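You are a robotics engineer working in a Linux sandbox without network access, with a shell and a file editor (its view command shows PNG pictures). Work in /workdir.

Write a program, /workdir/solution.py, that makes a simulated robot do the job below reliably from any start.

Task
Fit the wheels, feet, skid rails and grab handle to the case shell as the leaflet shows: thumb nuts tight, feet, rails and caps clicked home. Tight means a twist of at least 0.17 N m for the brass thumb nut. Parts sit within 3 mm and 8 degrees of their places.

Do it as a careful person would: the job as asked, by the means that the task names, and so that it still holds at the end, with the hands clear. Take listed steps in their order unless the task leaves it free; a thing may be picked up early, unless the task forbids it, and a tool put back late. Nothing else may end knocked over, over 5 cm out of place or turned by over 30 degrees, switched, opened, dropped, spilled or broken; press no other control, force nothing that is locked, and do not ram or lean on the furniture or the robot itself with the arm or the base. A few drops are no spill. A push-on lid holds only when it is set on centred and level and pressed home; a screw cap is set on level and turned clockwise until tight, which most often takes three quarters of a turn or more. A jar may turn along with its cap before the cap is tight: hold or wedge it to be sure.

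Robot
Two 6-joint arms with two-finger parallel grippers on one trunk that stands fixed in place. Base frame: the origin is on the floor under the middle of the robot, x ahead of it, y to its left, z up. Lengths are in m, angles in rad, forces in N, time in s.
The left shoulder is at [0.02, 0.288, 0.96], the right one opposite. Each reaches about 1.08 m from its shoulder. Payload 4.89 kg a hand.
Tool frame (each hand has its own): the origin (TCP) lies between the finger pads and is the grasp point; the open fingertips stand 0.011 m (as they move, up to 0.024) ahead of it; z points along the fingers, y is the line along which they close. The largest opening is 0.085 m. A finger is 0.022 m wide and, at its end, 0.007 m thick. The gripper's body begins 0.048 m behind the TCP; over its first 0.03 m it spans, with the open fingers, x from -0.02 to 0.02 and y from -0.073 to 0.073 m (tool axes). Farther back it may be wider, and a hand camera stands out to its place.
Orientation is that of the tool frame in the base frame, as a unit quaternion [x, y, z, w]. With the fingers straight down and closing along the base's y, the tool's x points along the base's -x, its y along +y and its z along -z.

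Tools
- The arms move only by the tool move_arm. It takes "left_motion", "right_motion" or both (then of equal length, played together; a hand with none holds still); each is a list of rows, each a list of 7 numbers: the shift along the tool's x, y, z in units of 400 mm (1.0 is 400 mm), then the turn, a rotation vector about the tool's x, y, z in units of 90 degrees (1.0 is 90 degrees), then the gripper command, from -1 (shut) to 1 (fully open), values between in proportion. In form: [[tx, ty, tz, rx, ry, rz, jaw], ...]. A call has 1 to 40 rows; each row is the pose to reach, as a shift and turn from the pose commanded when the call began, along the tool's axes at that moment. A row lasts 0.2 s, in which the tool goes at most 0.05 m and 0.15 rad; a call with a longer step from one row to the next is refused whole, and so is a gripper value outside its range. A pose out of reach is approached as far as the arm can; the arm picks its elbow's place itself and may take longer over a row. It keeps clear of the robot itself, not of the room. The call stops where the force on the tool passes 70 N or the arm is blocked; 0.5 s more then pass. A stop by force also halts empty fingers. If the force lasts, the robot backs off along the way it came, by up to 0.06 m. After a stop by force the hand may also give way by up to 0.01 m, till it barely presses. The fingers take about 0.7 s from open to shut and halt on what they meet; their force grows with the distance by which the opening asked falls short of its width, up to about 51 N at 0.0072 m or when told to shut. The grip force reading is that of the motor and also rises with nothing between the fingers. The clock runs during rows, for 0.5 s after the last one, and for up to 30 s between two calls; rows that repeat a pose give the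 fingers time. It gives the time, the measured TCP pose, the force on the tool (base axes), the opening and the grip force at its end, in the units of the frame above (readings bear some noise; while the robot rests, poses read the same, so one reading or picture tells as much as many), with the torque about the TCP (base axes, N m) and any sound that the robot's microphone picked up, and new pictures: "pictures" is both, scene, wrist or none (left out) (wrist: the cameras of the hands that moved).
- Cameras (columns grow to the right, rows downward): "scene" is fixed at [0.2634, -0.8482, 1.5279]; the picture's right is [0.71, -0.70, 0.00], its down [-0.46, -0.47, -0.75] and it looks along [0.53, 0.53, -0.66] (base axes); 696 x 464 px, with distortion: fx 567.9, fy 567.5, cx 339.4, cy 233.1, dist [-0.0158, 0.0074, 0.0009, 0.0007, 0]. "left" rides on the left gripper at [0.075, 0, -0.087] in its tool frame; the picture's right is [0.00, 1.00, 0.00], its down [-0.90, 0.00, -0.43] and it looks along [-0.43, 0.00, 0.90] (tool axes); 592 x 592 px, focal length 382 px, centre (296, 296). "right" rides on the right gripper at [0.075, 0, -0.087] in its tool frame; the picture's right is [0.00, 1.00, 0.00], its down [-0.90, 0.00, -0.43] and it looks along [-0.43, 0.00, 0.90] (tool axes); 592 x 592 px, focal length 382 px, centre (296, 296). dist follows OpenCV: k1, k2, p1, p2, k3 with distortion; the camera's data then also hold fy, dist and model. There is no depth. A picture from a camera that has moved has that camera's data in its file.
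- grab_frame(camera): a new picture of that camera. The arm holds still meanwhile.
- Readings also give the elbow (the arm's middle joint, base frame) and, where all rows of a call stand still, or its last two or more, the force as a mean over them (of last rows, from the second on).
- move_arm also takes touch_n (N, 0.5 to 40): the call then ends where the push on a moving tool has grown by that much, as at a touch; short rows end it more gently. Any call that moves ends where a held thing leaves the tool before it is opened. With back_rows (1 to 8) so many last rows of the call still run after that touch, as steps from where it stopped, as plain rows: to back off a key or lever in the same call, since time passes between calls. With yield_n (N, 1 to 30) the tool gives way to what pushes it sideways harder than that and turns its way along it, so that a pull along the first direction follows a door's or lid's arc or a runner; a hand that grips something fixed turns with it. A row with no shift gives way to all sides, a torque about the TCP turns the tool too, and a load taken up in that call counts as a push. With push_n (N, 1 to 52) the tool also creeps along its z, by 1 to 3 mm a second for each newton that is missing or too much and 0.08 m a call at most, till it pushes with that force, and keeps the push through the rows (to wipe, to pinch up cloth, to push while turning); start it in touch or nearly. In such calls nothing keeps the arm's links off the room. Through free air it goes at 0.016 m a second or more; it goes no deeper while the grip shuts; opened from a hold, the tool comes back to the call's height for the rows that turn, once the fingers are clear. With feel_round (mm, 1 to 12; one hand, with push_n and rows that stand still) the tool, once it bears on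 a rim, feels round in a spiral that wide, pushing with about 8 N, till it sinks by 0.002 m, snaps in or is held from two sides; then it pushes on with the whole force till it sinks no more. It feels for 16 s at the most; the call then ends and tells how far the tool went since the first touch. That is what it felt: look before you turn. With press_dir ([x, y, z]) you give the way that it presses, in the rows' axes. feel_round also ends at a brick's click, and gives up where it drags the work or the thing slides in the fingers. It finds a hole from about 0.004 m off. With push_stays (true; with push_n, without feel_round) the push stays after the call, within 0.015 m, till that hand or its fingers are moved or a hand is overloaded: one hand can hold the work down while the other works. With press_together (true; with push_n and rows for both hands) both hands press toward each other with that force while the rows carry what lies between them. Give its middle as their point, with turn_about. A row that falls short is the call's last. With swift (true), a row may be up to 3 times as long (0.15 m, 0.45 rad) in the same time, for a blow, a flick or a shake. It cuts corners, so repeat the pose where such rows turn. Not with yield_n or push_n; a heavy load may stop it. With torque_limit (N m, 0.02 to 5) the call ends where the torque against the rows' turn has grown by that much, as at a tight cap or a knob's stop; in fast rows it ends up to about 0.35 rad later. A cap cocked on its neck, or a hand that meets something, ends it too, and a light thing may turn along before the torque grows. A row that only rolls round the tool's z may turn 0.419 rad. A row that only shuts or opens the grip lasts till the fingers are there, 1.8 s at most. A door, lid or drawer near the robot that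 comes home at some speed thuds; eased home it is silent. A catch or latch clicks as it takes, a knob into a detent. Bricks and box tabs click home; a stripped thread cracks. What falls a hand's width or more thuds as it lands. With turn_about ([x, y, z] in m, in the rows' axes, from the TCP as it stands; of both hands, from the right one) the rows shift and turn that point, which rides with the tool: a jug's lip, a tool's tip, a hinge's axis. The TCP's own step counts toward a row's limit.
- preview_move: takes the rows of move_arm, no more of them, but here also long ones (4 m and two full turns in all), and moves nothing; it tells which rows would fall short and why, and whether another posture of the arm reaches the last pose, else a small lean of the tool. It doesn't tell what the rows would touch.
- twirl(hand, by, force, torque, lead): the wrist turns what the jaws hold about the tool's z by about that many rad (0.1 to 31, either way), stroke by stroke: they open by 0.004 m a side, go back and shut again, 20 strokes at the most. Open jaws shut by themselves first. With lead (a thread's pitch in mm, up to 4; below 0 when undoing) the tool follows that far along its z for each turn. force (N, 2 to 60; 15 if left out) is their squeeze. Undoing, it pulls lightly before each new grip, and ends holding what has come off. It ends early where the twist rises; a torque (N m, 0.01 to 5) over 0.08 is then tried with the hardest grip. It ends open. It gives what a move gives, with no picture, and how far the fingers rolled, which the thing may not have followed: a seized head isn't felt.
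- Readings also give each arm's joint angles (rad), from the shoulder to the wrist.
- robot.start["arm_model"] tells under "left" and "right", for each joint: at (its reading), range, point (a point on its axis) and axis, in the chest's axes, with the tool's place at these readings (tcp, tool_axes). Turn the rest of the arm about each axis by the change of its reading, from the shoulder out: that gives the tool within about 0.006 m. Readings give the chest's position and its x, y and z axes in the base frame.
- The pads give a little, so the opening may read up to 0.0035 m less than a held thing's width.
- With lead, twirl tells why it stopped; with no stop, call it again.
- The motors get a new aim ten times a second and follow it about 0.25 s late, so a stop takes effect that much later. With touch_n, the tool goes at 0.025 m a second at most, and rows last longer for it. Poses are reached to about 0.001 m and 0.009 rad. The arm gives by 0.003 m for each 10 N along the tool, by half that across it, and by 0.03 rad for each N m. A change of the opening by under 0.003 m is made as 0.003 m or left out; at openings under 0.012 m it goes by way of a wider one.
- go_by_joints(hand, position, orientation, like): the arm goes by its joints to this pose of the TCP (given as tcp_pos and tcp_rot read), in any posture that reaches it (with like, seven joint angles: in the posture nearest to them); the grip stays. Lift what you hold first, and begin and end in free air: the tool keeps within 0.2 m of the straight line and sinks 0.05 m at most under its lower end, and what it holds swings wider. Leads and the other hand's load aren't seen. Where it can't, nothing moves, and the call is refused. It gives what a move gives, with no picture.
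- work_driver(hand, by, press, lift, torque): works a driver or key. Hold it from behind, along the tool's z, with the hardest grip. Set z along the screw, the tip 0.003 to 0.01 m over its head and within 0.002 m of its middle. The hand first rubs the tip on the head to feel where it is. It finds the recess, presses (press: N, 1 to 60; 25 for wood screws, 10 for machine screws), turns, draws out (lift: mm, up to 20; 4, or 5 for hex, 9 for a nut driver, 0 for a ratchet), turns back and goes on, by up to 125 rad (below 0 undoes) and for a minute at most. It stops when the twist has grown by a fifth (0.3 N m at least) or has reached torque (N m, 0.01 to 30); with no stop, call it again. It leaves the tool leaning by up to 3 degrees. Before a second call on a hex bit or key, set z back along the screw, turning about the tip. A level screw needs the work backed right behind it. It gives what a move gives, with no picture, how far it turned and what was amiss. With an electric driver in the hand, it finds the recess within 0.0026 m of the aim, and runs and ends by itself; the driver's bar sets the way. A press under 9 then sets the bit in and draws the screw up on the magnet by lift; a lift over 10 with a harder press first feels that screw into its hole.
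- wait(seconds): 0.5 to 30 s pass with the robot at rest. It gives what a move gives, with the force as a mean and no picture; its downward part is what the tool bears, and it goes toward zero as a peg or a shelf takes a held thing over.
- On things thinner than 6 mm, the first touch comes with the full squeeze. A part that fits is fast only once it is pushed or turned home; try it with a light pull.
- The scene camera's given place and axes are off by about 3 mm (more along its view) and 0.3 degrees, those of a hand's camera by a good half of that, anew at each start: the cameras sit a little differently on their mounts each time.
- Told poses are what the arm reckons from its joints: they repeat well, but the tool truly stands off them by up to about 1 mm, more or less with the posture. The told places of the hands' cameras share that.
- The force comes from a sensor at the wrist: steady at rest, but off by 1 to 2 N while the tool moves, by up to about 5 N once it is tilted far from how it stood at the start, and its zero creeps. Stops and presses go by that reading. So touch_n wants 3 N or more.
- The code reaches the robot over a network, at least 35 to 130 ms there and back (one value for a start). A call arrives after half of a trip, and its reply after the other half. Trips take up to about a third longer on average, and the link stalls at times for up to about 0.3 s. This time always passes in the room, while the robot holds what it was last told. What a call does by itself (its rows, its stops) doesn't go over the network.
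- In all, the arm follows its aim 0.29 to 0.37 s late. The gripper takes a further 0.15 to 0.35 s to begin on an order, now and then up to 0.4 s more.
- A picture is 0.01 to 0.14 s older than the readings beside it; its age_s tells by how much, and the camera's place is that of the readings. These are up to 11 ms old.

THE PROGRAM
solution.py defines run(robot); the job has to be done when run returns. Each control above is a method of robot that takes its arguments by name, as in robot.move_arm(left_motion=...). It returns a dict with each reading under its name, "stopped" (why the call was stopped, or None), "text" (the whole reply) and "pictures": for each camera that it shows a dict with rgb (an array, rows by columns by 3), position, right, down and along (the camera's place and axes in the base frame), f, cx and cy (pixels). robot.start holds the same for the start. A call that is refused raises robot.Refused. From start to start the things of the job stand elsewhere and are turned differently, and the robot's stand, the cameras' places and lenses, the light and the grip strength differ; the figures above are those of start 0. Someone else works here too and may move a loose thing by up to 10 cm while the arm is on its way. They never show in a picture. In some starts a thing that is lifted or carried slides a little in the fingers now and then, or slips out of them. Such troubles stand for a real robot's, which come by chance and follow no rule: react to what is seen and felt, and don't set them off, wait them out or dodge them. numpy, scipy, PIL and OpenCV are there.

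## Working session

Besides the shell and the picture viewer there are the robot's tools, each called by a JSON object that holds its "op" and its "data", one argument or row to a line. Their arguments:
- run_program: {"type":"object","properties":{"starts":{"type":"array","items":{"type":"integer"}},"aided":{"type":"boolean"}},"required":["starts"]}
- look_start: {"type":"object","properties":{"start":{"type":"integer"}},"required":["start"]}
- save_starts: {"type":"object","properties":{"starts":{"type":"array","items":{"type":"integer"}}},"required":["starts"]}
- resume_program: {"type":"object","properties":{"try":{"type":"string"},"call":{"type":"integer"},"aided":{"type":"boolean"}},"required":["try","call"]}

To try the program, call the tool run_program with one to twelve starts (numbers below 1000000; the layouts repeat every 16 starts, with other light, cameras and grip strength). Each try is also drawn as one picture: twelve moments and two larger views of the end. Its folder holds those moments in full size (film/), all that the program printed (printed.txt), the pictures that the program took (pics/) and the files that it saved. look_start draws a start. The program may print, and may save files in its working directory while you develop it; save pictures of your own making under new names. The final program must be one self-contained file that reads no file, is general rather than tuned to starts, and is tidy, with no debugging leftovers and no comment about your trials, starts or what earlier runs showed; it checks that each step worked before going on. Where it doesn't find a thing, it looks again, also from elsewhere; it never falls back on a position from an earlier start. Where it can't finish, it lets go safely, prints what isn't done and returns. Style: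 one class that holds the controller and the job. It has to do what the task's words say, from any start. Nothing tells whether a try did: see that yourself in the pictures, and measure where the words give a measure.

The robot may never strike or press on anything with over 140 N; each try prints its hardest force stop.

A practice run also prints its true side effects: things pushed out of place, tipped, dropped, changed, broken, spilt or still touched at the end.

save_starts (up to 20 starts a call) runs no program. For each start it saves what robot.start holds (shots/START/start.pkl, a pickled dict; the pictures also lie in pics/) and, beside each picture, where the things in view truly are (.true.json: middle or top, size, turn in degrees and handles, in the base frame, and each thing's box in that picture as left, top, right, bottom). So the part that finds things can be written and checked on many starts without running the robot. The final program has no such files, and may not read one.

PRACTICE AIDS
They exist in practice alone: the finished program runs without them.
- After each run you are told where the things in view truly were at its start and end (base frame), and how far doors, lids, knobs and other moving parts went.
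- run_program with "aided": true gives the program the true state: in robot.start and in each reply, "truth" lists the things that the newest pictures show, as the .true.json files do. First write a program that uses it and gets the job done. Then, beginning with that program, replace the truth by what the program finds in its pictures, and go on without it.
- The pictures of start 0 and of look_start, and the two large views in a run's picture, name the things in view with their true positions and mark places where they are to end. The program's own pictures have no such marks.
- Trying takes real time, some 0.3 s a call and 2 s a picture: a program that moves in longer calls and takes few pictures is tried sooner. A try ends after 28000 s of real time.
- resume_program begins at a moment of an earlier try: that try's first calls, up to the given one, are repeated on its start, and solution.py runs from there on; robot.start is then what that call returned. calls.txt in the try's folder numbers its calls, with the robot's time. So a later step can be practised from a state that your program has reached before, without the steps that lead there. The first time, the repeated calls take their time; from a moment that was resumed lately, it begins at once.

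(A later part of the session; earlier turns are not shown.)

```bash
cd /workdir && cat src/d_see.py
```

```text
# ---------------------------------------------------------------- pictures

TABLE_COLOUR = np.array([158, 176, 190])
GAMMA = (255 * np.linspace(0, 1, 256) ** 1.5).astype(np.float32)


def camera_pose(picture):
    axes = np.array([picture['right'], picture['down'], picture['along']]).T
    return frame(picture['position'], Rotation.from_matrix(axes).as_matrix())


def project(view, points):
    local = apply(inverse(view.pose), points)
    return view.centre + view.f * local[..., :2] / np.maximum(local[..., 2:], 0.01)


def pixels_at(image, where, blend=cv2.INTER_LINEAR):
    where = np.asarray(where, np.float32)
    return cv2.remap(image, where[..., 0], where[..., 1], blend, borderMode=cv2.BORDER_CONSTANT)


def colour_labels(rgb, gain):
    """The name of each pixel's colour, once the gain has taken out the camera's cast."""
    red, green, blue = np.log(cv2.GaussianBlur(rgb.astype(np.float32), (0, 0), 0.9) * gain + 10).transpose(2, 0, 1)
    red, blue = red - green, blue - green
    rules = [(DARK, (green < 3.6) & (red < 0.5)), (TEAL, red < np.where(green > 4.6, -0.26, -0.45)),
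             (RED, (red > 0.4) & (blue > -0.5 * red)),
             (ORANGE, red > 0.42), (BRASS, (blue < -0.85) | (blue < -0.4) & (green > 5.3 + 0.8 * (blue + 0.4))),
             (WOOD, (blue < -0.2) & (red > 0.04) & (green > 3.9)), (BLUE, (blue - red > 0.115) & (green > 4.25)),
             (DARK, green < 4.5), (GREY, green < 5.25)]
    return np.select([rule for _, rule in rules], [name for name, _ in rules], WHITE).astype(np.uint8)


def silhouette(view, body, pose):
    mask = np.zeros(view.rgb.shape[:2], np.uint8)
    for corners in body.corners:
        hull = cv2.convexHull(np.round(16 * project(view, apply(pose, corners))).astype(np.int32))
        cv2.fillConvexPoly(mask, hull, 1, shift=4)
    return mask


def grown(mask, reach):
    """The mask, or the heights, widened by so many cells; narrowed below zero."""
    disc = cv2.getStructuringElement(cv2.MORPH_ELLIPSE, (2 * abs(reach) + 1,) * 2)
    return (cv2.dilate if reach > 0 else cv2.erode)(mask, disc)


def visible_edges(view, body, pose, others):
    """The indices of the body's edge samples that the view shows."""
    eye = view.pose[:3, 3]
    sight = unit(apply(inverse(pose), eye) - body.points)
    a, b = (sight * body.face_a).sum(1), (sight * body.face_b).sum(1)
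    index = np.flatnonzero((a * b < 0) | body.sharp & (np.minimum(a, b) > 0.12))
    points = apply(pose, body.points[index])
    where = project(view, points)
    keep = ((points - eye) @ view.pose[:3, 2] > 0.03) & (where > 8).all(1) & (where < len(view.rgb) - 9).all(1)
    for other, other_pose, margin in [(view.gripper, view.tool, MM), (body, pose, -0.15 * MM), *others]:
        keep[keep] = ~hidden(points[keep], eye, other, other_pose, margin)
    return index[keep]


def edge_offsets(view, body, pose, index, spread):
    """For edge samples: their places, how they move across their edge in the picture for a shift in space, and the
    offset and strength of the best edge that the picture shows near them."""
    points = apply(pose, body.points[index])
    where = project(view, points)
    slopes = np.stack([project(view, points + axis * 0.01 * MM) - where for axis in np.eye(3)], -1) / (0.01 * MM)
    along = unit(np.einsum('nij,nj->ni', slopes, body.tangents[index] @ pose[:3, :3].T) + 1e-9)
    normals = along[:, ::-1] * (-1, 1)
    reach = math.ceil(1.5 * spread) + 2
    offsets = np.arange(-reach, reach + 0.1, 0.5)
    across = where[:, None] + normals[:, None] * offsets[:, None]
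    colour = sum(pixels_at(view.image, across + k * along[:, None]) for k in (-1, 0, 1)) / 3
    strength = np.linalg.norm(colour[:, 4:] - colour[:, :-4], axis=2)
    low, peak, high, offsets = strength[:, :-2], strength[:, 1:-1], strength[:, 2:], offsets[3:-3]
    merit = np.where((peak >= low) & (peak > high), np.sqrt(peak), 0) * np.exp(-0.5 * (offsets / spread) ** 2)
    best = np.arange(len(index)), merit.argmax(1)
    fine = 0.25 * (low[best] - high[best]) / np.minimum(low[best] - 2 * peak[best] + high[best], -1e-6)
    return (points, np.einsum('nij,ni->nj', slopes, normals), offsets[best[1]] + np.clip(fine, -0.25, 0.25),
            np.where(merit[best] > 0, peak[best], 0))


def edge_equations(view, body, pose, others, spread):
    """Weighted equations for the shift and the turn about the base's origin that bring a body onto its edges in the
    picture, and how many samples lie on an edge out of how many."""
    index = visible_edges(view, body, pose, others)
    if len(index) < 8:
        return np.zeros((0, 6)), np.zeros(0), np.zeros(2)
    points, slopes, offsets, strength = edge_offsets(view, body, pose, index, spread)
    sight = unit(body.points[index] - apply(inverse(pose), view.pose[:3, 3]))
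    lengths = body.weights[index] * np.linalg.norm(np.cross(body.tangents[index], sight), axis=1)
    clear = np.minimum(strength / 18, 1) * lengths
    weight = clear * np.minimum(strength / 18, 1) / (1 + (offsets / (0.4 * spread)) ** 2) ** 2
    scale = np.sqrt(weight * min(1, 40 / max(weight.sum(), 1))) / (0.25 * spread)
    tally = np.array([(clear * np.exp(-0.5 * (offsets / 0.8) ** 2)).sum(), lengths.sum()])
    return np.c_[slopes, np.cross(points, slopes)] * scale[:, None], offsets * scale, tally


def twist_map(axes, centre):
    """Turns a shift along some axes and a turn about a point into the same motion about the base's origin."""
    return np.block([[axes, np.cross(centre, axes.T).T], [np.zeros((3, 3)), axes]])


def twisted(pose, twist, axes, centre):
    return shifted(turned(pose, axes @ twist[3:], centre), axes @ twist[:3])


def fit_pose(views, body, start, doubt, others=(), axes=np.eye(3), centre=None, spread=6):
    """Fits a body's edges to the views, from a pose whose doubt is given in mm and degrees along and about the axes.
    Gives the pose and the share of its edges that the pictures show."""
    centre = apply(start, body.middle) if centre is None else centre
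    stiffness = np.diag(1 / (np.array(doubt) * np.repeat([MM, DEGREE], 3) + 1e-7) ** 2)
    twist, pose, tally = np.zeros(6), start, np.zeros(2)
    for reach in np.maximum(spread * 0.68 ** np.arange(math.ceil(2.6 * math.log(spread)) + 1), 1.5):
        rows, offsets, tallies = zip(*(edge_equations(view, body, pose, others, reach) for view in views))
        rows, tally = np.vstack(rows) @ twist_map(axes, centre + axes @ twist[:3]), sum(tallies)
        twist += np.linalg.solve(rows.T @ rows + stiffness, rows.T @ np.concatenate(offsets) - stiffness @ twist)
        pose = twisted(start, twist, axes, centre)
    return pose, tally[0] / max(tally[1], 15)


def colour_match(views, sort, pose, others=()):
    """How much more the thing's colours fill its outline than they show just outside it."""
    counts = np.zeros((2, 2))
    distance = np.linalg.norm(views[0].pose[:3, 3] - pose[:3, 3])
    for view in views:
        shape = silhouette(view, sort.body, pose)
        free = view.labels != UNSEEN
        for other, other_pose, _ in others:
            gap = apply(other_pose, other.middle) - apply(pose, sort.body.middle)
            if gap @ (view.pose[:3, 3] - pose[:3, 3]) > 0 and np.linalg.norm(gap) < distance:
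                free &= silhouette(view, other, other_pose) == 0
        own = np.isin(view.labels, sort.colours)
        free &= ~np.isin(view.labels, sort.trim)
        for row, zone in zip(counts, (grown(shape, -1), grown(shape, 7) - grown(shape, 3))):
            zone = (zone > 0) & free
            row += own[zone].sum(), zone.sum()
    inside, around = counts[:, 0] / np.maximum(counts[:, 1], 60)
    return inside - 0.7 * around


# ---------------------------------------------------------------- maps of the table

CELL = 2 * MM
MAP_CORNER = np.array([0.36, -0.96])
MAP_SHAPE = (490, 900)


def cells(points):
    index = np.rint((points[..., :2] - MAP_CORNER) / CELL).astype(np.int32)
    return np.clip(index[..., 0], 0, MAP_SHAPE[0] - 1), np.clip(index[..., 1], 0, MAP_SHAPE[1] - 1)


def from_above(view, image, height, blend=cv2.INTER_NEAREST):
    """The image laid out on the map, as if all that it shows lay at one height."""
    ground = np.array([[0, CELL, MAP_CORNER[0]], [CELL, 0, MAP_CORNER[1]], [0, 0, height], [0, 0, 1]])
    lens = np.array([[view.f, 0, view.centre[0]], [0, view.f, view.centre[1]], [0, 0, 1]])
    return cv2.warpPerspective(image, lens @ inverse(view.pose)[:3] @ ground, MAP_SHAPE[::-1],
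                               flags=blend | cv2.WARP_INVERSE_MAP)


def colour_share(views, colours, against, height):
    """For each cell at a height, the share of the views that see these colours there rather than the others."""
    votes = np.zeros(256, np.uint8)
    votes[list(against)] = 1
    votes[list(colours)] = 17
    seen = sum(cv2.LUT(from_above(view, view.labels, height), votes) for view in views[-15:])
    return (seen >> 4) / ((seen & 15) + np.float32(0.2))


def largest_patch(mask):
    """The convex hull of the mask's largest patch."""
    outlines = cv2.findContours(mask.astype(np.uint8), cv2.RETR_EXTERNAL, cv2.CHAIN_APPROX_SIMPLE)[0]
    hull = np.zeros(MAP_SHAPE, np.uint8)
    if outlines:
        cv2.fillConvexPoly(hull, cv2.convexHull(max(outlines, key=cv2.contourArea)), 1)
    return hull


def likely_poses(views, sort, resting, area):
    """Where the colours on the map look like a thing that rests in this way, best first."""
    vertices = apply(resting, sort.body.vertices)
    low, high = vertices.min(0), vertices.max(0)
    step = max(CELL, math.sqrt(np.prod((high - low)[:2])) / 30)
    plane = lattice(low[:2] - 3 * step, high[:2] + 3 * step, step)
    heights = low[2] + (SHELL_TOP * MM if sort is SHELL else high[2] - low[2]) * np.array([0.1, 0.5, 0.9])
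    gaps = [outside(sort.body, apply(inverse(resting), np.c_[plane, np.full(len(plane), z)])) for z in heights]
    nearest = np.min(gaps, axis=0)
    shares = [colour_share(views, sort.colours, (BLUE, WOOD, TEAL), z) for z in heights]
    inside = [thinned(plane[gap < -0.5 * MM], 60) for gap in gaps]
    border = thinned(plane[(nearest > 2 * MM) & (nearest < 3 * step)], 80)
    stride = round(step / CELL)
    near = grown((np.min(shares, axis=0) > 0.4).astype(np.uint8), 6) & area
    spots = np.argwhere(near[::stride, ::stride]) * stride
    places, starts = spots * CELL + MAP_CORNER, spots @ (MAP_SHAPE[1], 1)
    yaws = np.arange(0, 180 if turns_matter(sort, resting) else 1, 6) * DEGREE
    scores = np.zeros((len(yaws), len(places)))
    for score, yaw in zip(scores, yaws):
        for share, points in zip(shares, inside):
            for pattern, weight in ((points, 1 / sum(map(len, inside))), (border, -1 / (len(shares) * len(border)))):
                offsets = np.rint(pattern @ turn(-EZ * yaw)[:2, :2] / CELL).astype(int) @ (MAP_SHAPE[1], 1)
                score += weight * share.take(offsets[:, None] + starts, mode='clip').sum(0)
    best, found = scores.max(0, initial=0), []
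    while len(found) < sort.count + 2 and best.max(initial=0) > 0.3:
        k = best.argmax()
        found.append(shifted(spin(yaws[scores[:, k].argmax()]) @ resting, np.r_[places[k], 0]))
        best[np.linalg.norm(places - places[k], axis=1) < max(0.7 * sort.body.radius, 15 * MM)] = 0
    return found


def thinned(points, count):
    return points[np.random.default_rng(0).permutation(len(points))[:count]]


def stamp(heights, body, pose):
    """Raises the map of heights to the body's top."""
    back = inverse(pose)
    for planes, corners in zip(body.planes, body.corners):
        rows, columns = cells(apply(pose, corners))
        window = np.s_[rows.min():rows.max() + 1, columns.min():columns.max() + 1]
        faces = planes @ back
        level = np.moveaxis(np.mgrid[window], 0, -1) * CELL + MAP_CORNER
        rising = np.where(np.abs(faces[:, 2]) < 1e-6, 1e-6, faces[:, 2])
        limits = (0.4 * MM - level @ faces[:, :2].T - faces[:, 3]) / rising
        top, bottom = limits[..., rising > 0].min(-1), limits[..., rising < 0].max(-1)
        heights[window] = np.maximum(heights[window], np.where(top > bottom, top - 0.4 * MM, 0))


def outline(body, pose):
    """Points round a body, seen from above."""
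    points = apply(pose, body.vertices)[:, :2]
    corners = points[ConvexHull(points).vertices]
    points = np.vstack([np.linspace(a, b, math.ceil(np.linalg.norm(b - a) / (10 * MM)), endpoint=False)
                        for a, b in zip(corners, np.roll(corners, 1, 0))])
    return points[np.unique(np.round(points / (6 * MM)), axis=0, return_index=True)[1]]


def footprint(body, pose):
    mask = np.zeros(MAP_SHAPE, np.uint8)
    cv2.fillConvexPoly(mask, cv2.convexHull(np.stack(cells(apply(pose, body.vertices))[::-1], -1)), 1)
    return mask


def find_racks(views, area):
    """The wooden racks on which the keepers and the wheels come."""
    wood = (colour_share(views, (WOOD,), (BLUE, TEAL), TABLE + 5 * MM) > 0.6).astype(np.uint8) & area
    wood = grown(grown(grown(grown(wood, -1), 1), 14), -14)
    racks = []
    for patch in cv2.findContours(wood, cv2.RETR_EXTERNAL, cv2.CHAIN_APPROX_SIMPLE)[0]:
        corners = cv2.boxPoints(cv2.minAreaRect(patch))[:, ::-1] * CELL + MAP_CORNER
        short, long = sorted(np.diff(corners[:3], axis=0), key=np.linalg.norm)
        if np.linalg.norm(short) > 50 * MM and np.linalg.norm(long) > 120 * MM:
            racks.append(Record(sort=KEEPER_RACK if np.linalg.norm(short) > 110 * MM else WHEEL_RACK,
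                                pose=shifted(spin(math.atan2(long[1], long[0])), (*corners.mean(0), TABLE))))
    return racks
```

```bash
cd /workdir && cat src/e_plan.py src/f_job.py
```

```text
# ---------------------------------------------------------------- planning grasps

TAKE_GAP, RELEASE_GAP = 6 * MM, 3 * MM
THREAD_PITCH, TIGHT, FIRM_PUSH = 1 * MM, 0.26, 52
SEARCH = [(0, 0), *ring(0.9, 0, sides=6)[[0, 3, 1, 4, 2, 5], :2], *ring(1.7, 0, sides=8)[:, :2]]
MARGINS = ((1, np.inf), (2, 0.3), (4, 0.1))
WRIST_BALL = np.vstack([ring(60 * math.cos(a), -60 * math.sin(a), sides=8) for a in (0, 0.6, 1.2)]) * MM
SIGHTS = unit(np.array([(0.7, 0, -1), (0, 0.6, -1), (0, -0.6, -1)]))
CLEAR_SIGHT = unit(np.array([-0.17, 0, 1]))


def upright_tool(position, yaw=0.0, lean=0.0):
    """Fingers down; a lean swings them away from the camera."""
    return frame(position, turn(EZ * yaw) @ DOWN @ turn(-EY * lean))


def hand_points(opening, shut_to=None):
    """Points of the fingers and of the rest of the hand; the fingertips as far ahead as at the narrower opening."""
    fingers, others = gripper_points(round(min(opening, FULL_OPENING) / MM))
    return fingers + EZ * (fingertip(shut_to or opening) - fingertip(opening)), others


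def releasing_points(width):
    fingers, others = hand_points(width + 2 * RELEASE_GAP)
    return np.vstack([fingers, hand_points(width)[0]]), others


def effort(hand, poses, headroom=40 * MM, dip=1):
    """How awkward each tool pose is for the arm: infinite where it is out of reach, its fingers don't close level
    or its camera's side dips too far."""
    cost = np.full(poses.shape[:-2], np.inf)
    level = (np.abs(poses[..., 2, 1]) < 0.07) & (poses[..., 2, 2] < -0.5) & (poses[..., 2, 0] > -dip)
    poses = poses[level]
    joints = arm_posture(hand, poses)[0]
    strain = (2 * np.arccos(np.minimum(-poses[:, 2, 2], 1)) ** 2 + 0.5 * np.maximum(-poses[:, 2, 0], 0)
              + np.maximum(0.6 - joints[:, 2], 0) + 0.01 * joints[:, 5] ** 2)
    cost[level] = np.where(reachable(hand, poses) & reachable(hand, shifted(poses, EZ * headroom)), strain, np.inf)
    return cost


def placed_points(hand, poses, points):
    """Points that ride with the tool, and points on the wrist, for each tool pose."""
    wrist = arm_posture(hand, poses)[1][:, :, None] + WRIST_BALL
    return np.concatenate([points @ poses[:, :3, :3].transpose(0, 2, 1) + poses[:, None, :3, 3],
                           np.nan_to_num(wrist.reshape(len(poses), -1, 3))], axis=1)


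def crowding(hand, poses, points, maps):
    """How near the hand comes to things at each tool pose: infinite where it would touch them."""
    fingers, others = points
    where = placed_points(hand, poses, np.vstack([fingers, others]))
    where[:, :len(fingers), 2] -= 1 * MM
    where[:, len(fingers):, 2] -= 4 * MM
    index, cost = cells(where), np.zeros(len(poses))
    for heights, (_, price) in zip(maps, MARGINS):
        cost += np.where((heights[index] > where[..., 2]).any(1), price, 0)
    return cost


def best_hold(hand, pinch, ends, bound=np.inf):
    """The cheapest way to hold a thing that suits every end of a move. An end gives the poses that the thing may have
    there, the hand's points, the maps and the dip. Gives the cost and, for each end, the thing's pose and the tool's."""
    tools = [end.poses[None] @ pinch.holds[:, None] for end in ends]
    efforts = [effort(hand, poses, dip=end.dip) for end, poses in zip(ends, tools)]
    least = pinch.costs + sum(costs.min(1) for costs in efforts)
    best = None
    for hold in np.argsort(least):
        if least[hold] >= bound:
            break
        total, picks = pinch.costs[hold], []
        for end, options, costs in zip(ends, tools, efforts):
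            usable = np.flatnonzero(total + costs[hold] < bound)
            if not len(usable):
                total = np.inf
                break
            costs = costs[hold, usable] + crowding(hand, options[hold, usable], end.points, end.maps)
            total += costs.min()
            picks.append((end.poses[usable[costs.argmin()]], options[hold, usable[costs.argmin()]]))
        if total < bound:
            bound, best = total, picks
    return (bound, best) if best else (np.inf, None)


def level_axes(tool):
    """Level axes with y along the line on which the fingers close."""
    across = unit(tool[:3, 1] * (1, 1, 0))
    return np.c_[np.cross(across, EZ), across, EZ]


def stretch(hand, points):
    """How far points lie from an arm's base, seen from above."""
    return np.linalg.norm(points[..., :2] - (ARM_BASE * MIRROR[hand])[:2], axis=-1)


def nearest_hand(point):
    return min(HANDS, key=lambda hand: stretch(hand, point))


def level_poses(places, yaws):
    poses = np.tile(np.eye(4), (*np.shape(yaws), 1, 1))
    poses[..., 0, 0] = poses[..., 1, 1] = np.cos(yaws)
    poses[..., 1, 0], poses[..., 0, 1] = np.sin(yaws), -np.sin(yaws)
    poses[..., :2, 3], poses[..., 2, 3] = places, TABLE
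    return poses


def heading(pose):
    return math.atan2(pose[1, 0], pose[0, 0])


def shell_gaps(poses, points):
    """For each pose of the shell, how far the nearest of some points lies outside its outline."""
    local = np.abs((points[:, :2] - poses[..., None, :2, 3]) @ poses[..., :2, :2])
    return np.linalg.norm(np.maximum(local - np.array([150, 82]) * MM, 0), axis=-1).min(-1) - 20 * MM


def seat_effort(hand, shells, sort, seat):
    """For each pose of the shell, how awkward it is for a hand to seat a part."""
    across = math.pi / 2 * (sort is not HANDLE)
    leans = [0] if sort in (NUT, CAP) else [-30, -15, 0, 15, 30]
    tools = np.array([upright_tool(seat[:3, 3] + EZ * 40 * MM, across + yaw, lean * DEGREE)
                      for yaw in (0, math.pi) for lean in leans])
    return effort(hand, shells[:, None] @ tools, 60 * MM).min(1)


def wrist_turn(hand, start, end):
    """How far the wrist rolls about the tool's z between two poses."""
    first, last = arm_posture(hand, np.array([start, end]))[0][:, 5]
    return (last - first) * MIRROR[hand][1]


def nut_stroke(hand, stud, shell_heading):
    """The longest clockwise stroke on a stud that begins and ends with the fingers aside from the wheel: the tool's
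    first pose and the angle."""
    aside = upright_tool((*stud, TABLE + 90.5 * MM + fingertip(NUT.grips[0].width)), shell_heading + math.pi / 2)
    roll = arm_posture(hand, aside)[0][5] * MIRROR[hand][1]
    first = roll % math.pi - math.pi
    begin, end = max(first - 0.55, JOINT_LOW[5] + 0.02), min(first + math.pi + 0.55, JOINT_HIGH[5] - 0.02)
    return aside @ spin(begin - roll), end - begin


# ---------------------------------------------------------------- the controller and the job

ON_TABLE = np.array([1, 1, 0, 0, 0, 0.5])
PARKED = {'left': upright_tool((0.45, 0.55, 1.05)), 'right': upright_tool((0.45, -0.55, 1.05))}
LOOKOUTS = {'right': [(0.69, -0.08, -45, 0), (0.76, -0.08, 40, 10), (0.69, -0.33, 45, 0), (0.8, -0.33, -35, 12),
                      (0.69, -0.6, -45, 0), (0.78, -0.6, 35, 10)],
            'left': [(0.69, 0.16, -45, 0), (0.78, 0.1, 40, 12), (0.69, 0.42, 45, 0), (0.79, 0.38, -35, 12)]}


class CaseFitter:
    class Setback(Exception):
        """A step didn't go as planned."""

    def __init__(self, robot):
        self.robot, self.patience = robot, 3
        self.tool, self.opening, self.jaw = {}, {}, dict.fromkeys(HANDS, 1.0)
        self.mount_error = dict.fromkeys(HANDS, np.eye(4))
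        self.gain, self.surveys, self.wall, self.calibrated = {}, 0, 0, False
        self.shell = self.held = self.table = self.leaflet = self.berth = None
        self.loose, self.racks, self.fitted = [], [], []
        self.note(robot.start)

    # ------------------------------------------------------------ moving

    def note(self, reply):
        self.reply = reply
        for hand in HANDS:
            self.tool[hand] = frame(reply[hand + '_tcp_pos'], Rotation.from_quat(reply[hand + '_tcp_rot']).as_matrix())
            self.opening[hand] = reply[hand + '_opening']
        return reply

    def follow(self, hand, poses, pictures='none', **options):
        """Moves the tool through poses. Gives the reason if it is stopped on the way."""
        poses = list(poses)
        while poses:
            back, previous, rows = inverse(self.tool[hand]), self.tool[hand], []
            while poses and len(rows) < 40 and np.linalg.norm(turn_vector((back @ previous)[:3, :3])) < 1.5:
                previous, *further = line(previous, poses[0])
                if not further:
                    poses.pop(0)
                step = back @ previous
                rows.append([*step[:3, 3] / 0.4, *turn_vector(step[:3, :3]) / (math.pi / 2), self.jaw[hand]])
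            self.note(self.robot.move_arm(**{hand + '_motion': np.array(rows).tolist()},
                                          pictures='none' if poses else pictures, **options))
            if self.reply['stopped']:
                return self.reply['stopped']
        return None

    def move(self, hand, poses, **options):
        """Moves through free air."""
        reason = self.follow(hand, poses, **options)
        if reason:
            raise self.Setback(f'the {hand} hand was stopped: {reason}')

    def set_opening(self, hand, opening):
        """Sets the opening that the next rows ask for."""
        self.jaw[hand] = min(2 * opening / FULL_OPENING - 1, 1.0)

    def open_to(self, hand, opening):
        self.set_opening(hand, opening)
        self.follow(hand, [self.tool[hand]])

    def rise(self, hand, height):
        self.move(hand, [within_reach(hand, pose)
                         for pose in line(self.tool[hand], shifted(self.tool[hand], EZ * height), 12 * MM)])

    def route(self, hand, goal):
        """A way up, across and down to a tool pose, as low as the things on the table allow."""
        heights = np.maximum(grown(self.heights(), 8), TABLE + 60 * MM) + 14 * MM
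        heights[:, :self.wall] = 2
        points = np.vstack([*hand_points(self.opening[hand]), *hand_points((self.jaw[hand] + 1) / 2 * FULL_OPENING)])[::3]
        if self.held:
            points = np.vstack([points, apply(self.held.hold, self.held.sort.body.points[::5])])
        for height in max(self.tool[hand][2, 3], goal[2, 3]) + np.arange(15) * 0.02:
            up, down = ([within_reach(hand, pose) for pose in line(end, shifted(end, EZ * (height - end[2, 3])), 0.03)]
                        for end in (self.tool[hand], goal))
            first, last = arm_posture(hand, np.array([up[-1], down[-1]]))[0]
            count = 3 * math.ceil(max(np.linalg.norm(up[-1][:3, 3] - down[-1][:3, 3]) / 0.04,
                                      np.abs(last - first).max() / 0.11, 0.5))
            across = [tool_pose(hand, joints) for joints in np.linspace(first, last, count + 1)]
            where = placed_points(hand, np.array(across), points)
            if (where[..., 2] > heights[cells(where)]).all():
                return up + [up[-1]] + across[3::3] + down[::-1] + [goal]
        raise self.Setback(f'no free way for the {hand} hand')

    def way_to(self, hand, goal):
        """Sends the other hand aside and gives this hand's route."""
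        other = HANDS[hand == 'left']
        if np.linalg.norm(self.tool[other][:3, 3] - PARKED[other][:3, 3]) > 0.02:
            self.move(other, self.route(other, PARKED[other]))
        return self.route(hand, goal)

    def look(self, hand, poses=()):
        """Moves through the poses, comes to rest and gives the hand camera's view."""
        poses = list(poses) or [self.tool[hand]]
        self.move(hand, poses + poses[-1:] * 2, pictures='wrist')
        picture = self.reply['pictures'][hand]
        view = Record(hand=hand, pose=camera_pose(picture) @ self.mount_error[hand], f=picture['f'],
                      centre=np.array([picture['cx'], picture['cy']]) - 0.5, rgb=picture['rgb'],
                      image=GAMMA[picture['rgb']], tool=self.tool[hand],
                      gripper=gripper_body(max(round(self.opening[hand] / MM), 0)))
        if self.gain:
            self.label(view)
        return view

    def look_at(self, hand, point, near, distance, sight=-EZ):
        """Looks at a point as nearly along a line of sight as the arm can, in a posture like that of a tool pose."""
        options, slants = [], []
        for yaw, lean in lattice((-180, -45), (165, 45), 15) * DEGREE:
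            axes = upright_tool((0, 0, 0), yaw, lean)[:3, :3]
            options.append(frame(point - axes @ (distance * CLEAR_SIGHT + CAMERA), axes))
            slants.append(math.acos(min(sight @ axes @ CLEAR_SIGHT, 1)))
        options = np.array(options)
        change = np.abs(arm_posture(hand, options)[0] - arm_posture(hand, near)[0]).sum(1)
        costs = np.where(reachable(hand, options), 2 * np.array(slants) + 0.3 * change, np.inf)
        costs += crowding(hand, options, hand_points(FULL_OPENING), self.room(self.heights() + 10 * MM))
        if not np.isfinite(costs.min()):
            raise self.Setback('no place to look from')
        return self.look(hand, self.way_to(hand, options[costs.argmin()]))

    # ------------------------------------------------------------ what is where

    def things(self):
        """Every known thing that isn't held, the fitted ones at their seats."""
        assembly = [self.shell, *self.fitted] if self.shell else []
        for part in assembly[1:]:
            part.pose = self.shell.pose @ part.seat
        return [thing for thing in [*assembly, *self.racks, *self.loose] if thing is not self.held]

    def heights(self, without=()):
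        """The map of how high things stand."""
        if self.shell is None:
            return np.full(MAP_SHAPE, TABLE + 0.15, np.float32)
        heights = TABLE + self.leaflet
        for thing in self.things():
            if not any(thing is other for other in without):
                stamp(heights, thing.sort.body, thing.pose)
        return heights

    def room(self, heights):
        """The map of heights with the wall beside the table, widened by each margin."""
        heights = np.where(np.arange(MAP_SHAPE[1]) < self.wall + 10, np.float32(2), heights)
        return [grown(heights, reach) for reach, _ in MARGINS]

    def screens(self, thing):
        """The bodies that may hide a thing."""
        screens = [(other.sort.body, other.pose, 0.4 * MM) for other in self.things() if other is not thing]
        if self.held and self.held is not thing:
            screens.append((self.held.sort.body, self.tool[self.held.hand] @ self.held.hold, MM))
        return screens

    def label(self, view):
        view.labels = colour_labels(view.rgb, self.gain[view.hand])
        view.labels[grown(silhouette(view, view.gripper, view.tool), 4) > 0] = UNSEEN

    def balance(self, views):
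        """Takes each camera's colour cast from the table."""
        for hand in HANDS:
            colours = np.vstack([from_above(view, view.rgb[:340], TABLE)[150:330:3, 150:720:3].reshape(-1, 3)
                                 for view in views if view.hand == hand]).astype(float)
            plain = colours[(colours.min(1) > 60) & (colours.min(1) > 0.6 * colours.max(1))]
            self.gain[hand] = (TABLE_COLOUR / np.median(plain, axis=0)).astype(np.float32)
        for view in views:
            self.label(view)

    def map_room(self, views):
        """Finds the table's top, the heights of the leaflet on it, and how far the arm may swing past its right end."""
        every = range(BLUE, WOOD + 1)
        self.table = largest_patch(grown((colour_share(views, (BLUE, TEAL), every, TABLE) > 0.6).astype(np.uint8), -2))
        paper = largest_patch((colour_share(views, (WHITE, GREY), every, TABLE) > 0.6) & (grown(self.table, -6) > 0))
        self.wall = max(int(self.table.any(0).argmax() - 0.12 / CELL), 1)
        behind = np.maximum.accumulate(paper, axis=0)
        self.leaflet = grown(np.minimum(np.cumsum(behind, axis=0) * 2.5 * CELL, 0.3).astype(np.float32), 2)

    def measure(self, views, thing, *searches, **options):
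        """Fits a thing in the views that show most of it, with one search after the other, each a doubt and a spread
        in pixels. Gives its pose and how well it matches."""
        body, screens = thing.sort.body, self.screens(thing)
        shown = [len(visible_edges(view, body, thing.pose, screens)) for view in views]
        views = [views[k] for k in np.argsort(shown)[::-1][:3] if shown[k] >= max(8, 0.3 * max(shown))]
        best, best_match = thing.pose, 0
        for doubt, spread in searches if views else ():
            pose, edges = fit_pose(views, body, thing.pose, doubt, screens, spread=spread, **options)
            match = (edges + colour_match(views, thing.sort, pose, screens)) / 2
            if match > best_match + 0.025:
                best, best_match = pose, match
                self.last_fit = (views, body, pose, screens, edges, 2 * match - edges)  # DEV
        return best, best_match

    def guesses(self, views, sort, resting, area, rise=0):
        """Things of one sort that the views may show resting in one way, each fitted and rated."""
        for guess in likely_poses(views, sort, resting, area):
            middle = apply(guess, sort.body.middle)
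            same_both_ways = sort is not SHELL and abs(resting[2, 2]) > 0.999
            for angle in range(0, 180, 30) if sort is WHEEL else (0,) if same_both_ways else (0, 180):
                thing = Record(sort=sort, pose=turned(guess, EZ * angle * DEGREE, middle))
                thing.pose, thing.match = self.measure(views, thing, ((10, 10, rise, 0, 0, 5),
                                                                      3 + (70 + 30 * rise) * sort.body.radius))
                yield thing

    def find(self, views, sorts, area):
        """The missing things of some sorts that the views show within an area, resting as they came."""
        candidates = []
        for sort in sorted(sorts, key=lambda sort: -sort.body.radius):
            for thing in list(self.guesses(views, sort, sort.comes, area)):
                candidates.append(thing)
                if thing.match > 0.7:
                    area = area & ~grown(footprint(sort.body, thing.pose), 2)
        found, taken = [], np.zeros(MAP_SHAPE, np.uint8)
        for thing in sorted(candidates, key=lambda candidate: -candidate.match):
            own = footprint(thing.sort.body, thing.pose)
            wanted = self.missing(thing.sort) > sum(other.sort is thing.sort for other in found)
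            if thing.match > 0.55 and wanted and taken[own > 0].mean() < 0.25:
                found.append(thing)
                taken |= own
        self.candidates = candidates  # DEV
        return found

    def missing(self, sort):
        return sort.count - sum(part.sort is sort for part in self.loose + self.fitted)

    def still_there(self, views, thing):
        pose, thing.match = self.measure(views, thing, (3 * ON_TABLE, 6))
        if thing.match > 0.58:
            thing.pose = pose
        return thing.match > 0.58

    def find_shell(self, views):
        if not (self.shell and self.still_there(views, self.shell)):
            self.shell = None
            shells = self.find(views, [SHELL], self.table)
            if not shells:
                raise self.Setback('the shell is not to be seen')
            self.shell = shells[0]

    def strays(self, views, sort):
        """The middles of patches in a part's colour that no known thing explains, the largest first."""
        unexplained = []
        for view in views:
            labels = view.labels.copy()
            for thing in self.things():
                if set(sort.colours) & {*thing.sort.colours, *thing.sort.trim} and thing is not self.shell:
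                    labels[grown(silhouette(view, thing.sort.body, thing.pose), 2) > 0] = UNSEEN
            unexplained.append(Record(**{**vars(view), 'labels': labels}))
        ground = np.minimum(self.heights([*self.loose, *self.fitted]), TABLE + SHELL_TOP * MM)
        patches = []
        for height in TABLE + np.array([8, 22, 48, 66, 88]) * MM:
            share = colour_share(unexplained, sort.colours, (BLUE, WOOD, TEAL), height)
            zone = self.table & (self.leaflet == 0) & (height > ground) & (height < ground + 55 * MM)
            _, _, sizes, middles = cv2.connectedComponentsWithStats(grown((share > 0.55) & zone, -1))
            patches += [(size[-1], np.r_[middle[::-1] * CELL + MAP_CORNER, height])
                        for size, middle in zip(sizes[1:], middles[1:])]
        points = []
        for _, point in sorted(patches, key=lambda patch: -patch[0]):
            if all(np.linalg.norm((point - other)[:2]) > max(sort.body.radius, 25 * MM) for other in points):
                points.append(point)
        return points

    def identify(self, sort, point):
        """Looks at a place from several sides. Gives the part of this sort that lies there in any way, or None."""
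        hand = nearest_hand(point)
        views = [self.look_at(hand, point, self.tool[hand], 0.17 + 0.8 * sort.body.radius, sight) for sight in SIGHTS]
        area = np.zeros(MAP_SHAPE, np.uint8)
        area[cells(point)] = 1
        area = grown(area, round((25 * MM + sort.body.radius / 2) / CELL))
        levels = np.unique(np.round(np.percentile(self.heights()[area > 0] - TABLE, (15, 50, 85), method='lower'), 2))
        guesses = [thing for resting in sort.rests for level in levels
                   for thing in self.guesses(views, sort, shifted(resting, EZ * level), area, 4)]
        guesses = sorted(guesses, key=lambda thing: -thing.match)[:6]
        for thing in guesses:
            thing.pose, thing.match = self.measure(views, thing, ((2, 2, 2, 0, 0, 1), 4), ((5, 5, 8, 10, 10, 5), 10),
                                                   ((8, 8, 10, 20, 20, 10), 25))
        best = max(guesses, key=lambda thing: thing.match, default=None)
        self.dev('identify', sort.name, point, levels, [(round(t.match, 2), t.pose[2, :3].round(2).tolist()) for t in guesses])  # DEV
        return best if best and best.match > 0.6 else None

    def search(self, views):
        """Finds missing parts wherever and however they lie."""
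        for sort in sorted(STEPS, key=lambda sort: -sort.body.radius):
            for point in self.strays(views, sort)[:self.missing(sort) + 2] if self.missing(sort) else ():
                part = self.identify(sort, point) if self.missing(sort) else None
                if part and all(np.linalg.norm(apply(part.pose, sort.body.middle) - apply(other.pose, sort.body.middle))
                                > 12 * MM for other in self.things() if other.sort is sort):
                    self.loose.append(part)

    def calibrate(self, views):
        """Finds how each camera sits on its mount, so that all views agree on where the things are."""
        things = [self.shell, *self.loose]
        told = [view.pose for view in views]
        doubt = np.r_[np.tile(np.repeat([2 * MM, 0.2 * DEGREE], 3), 2),
                      np.tile(np.repeat([0.25 * MM, 0.04 * DEGREE], 3), len(views)), np.ones(3 * len(things))]
        errors, first_thing = np.zeros(len(doubt)), 12 + 6 * len(views)
        for spread in (5, 4, 3, 2, 1.5, 1.5):
            normal, pull = np.diag(doubt ** -2.0), -errors / doubt ** 2
            for v, view in enumerate(views):
                camera = twist_map(view.pose[:3, :3], view.pose[:3, 3])
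                for t, thing in enumerate(things):
                    rows, offsets, _ = edge_equations(view, thing.sort.body, thing.pose, self.screens(thing), spread)
                    own = twist_map(np.eye(3), thing.pose[:3, 3])[:, [0, 1, 5]]
                    rows = rows @ np.c_[-camera, -camera, own] * (1 if thing is self.shell else 0.5)
                    where = np.r_[6 * HANDS.index(view.hand) + np.arange(6), 12 + 6 * v + np.arange(6),
                                  first_thing + 3 * t + np.arange(3)]
                    normal[np.ix_(where, where)] += rows.T @ rows
                    pull[where] += rows.T @ offsets * (1 if thing is self.shell else 0.5)
            normal[first_thing + 2::3, first_thing + 2::3] += np.eye(len(things)) * 400
            step = np.linalg.solve(normal, pull)
            errors[:first_thing] += step[:first_thing]
            for thing, (x, y, yaw) in zip(things, step[first_thing:].reshape(-1, 3)):
                thing.pose = shifted(turned(thing.pose, EZ * yaw, thing.pose[:3, 3]), (x, y, 0))
            mounts = [frame(error[:3], turn(error[3:])) for error in errors[:first_thing].reshape(-1, 6)]
            self.mount_error = dict(zip(HANDS, mounts))
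            for view, pose, own_error in zip(views, told, mounts[2:]):
                view.pose = pose @ self.mount_error[view.hand] @ own_error
        self.calibrated = True
        self.dev('mount', errors[:12] * 1000, 'per view', errors[12:first_thing].reshape(-1, 6).std(0) * 1000)  # DEV

    def survey(self):
        """Looks over the whole table, from slightly other places each time, and takes stock."""
        views, aside = [], 30 * MM * math.sin(2.4 * self.surveys)
        for hand, lookouts in LOOKOUTS.items():
            self.set_opening(hand, FULL_OPENING)
            for x, y, yaw, lean in lookouts:
                tool = upright_tool((x, y + aside, 1.05), yaw * DEGREE + 10 * aside, lean * DEGREE)
                views.append(self.look(hand, self.way_to(hand, tool)))
        self.surveys += 1
        if not self.gain:
            self.balance(views)
        self.map_room(views)
        self.racks = find_racks(views, self.table & (self.leaflet == 0))
        self.find_shell(views)
        if not self.calibrated:
            self.loose = self.find(views, STEPS, self.table & (self.leaflet == 0))
            self.calibrate(views)
        self.loose = [part for part in self.loose if self.still_there(views, part)]
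        self.dev('missing', [(sort.name, self.missing(sort)) for sort in STEPS if self.missing(sort)])  # DEV
        self.search(views)
        self.dev_things()  # DEV
```

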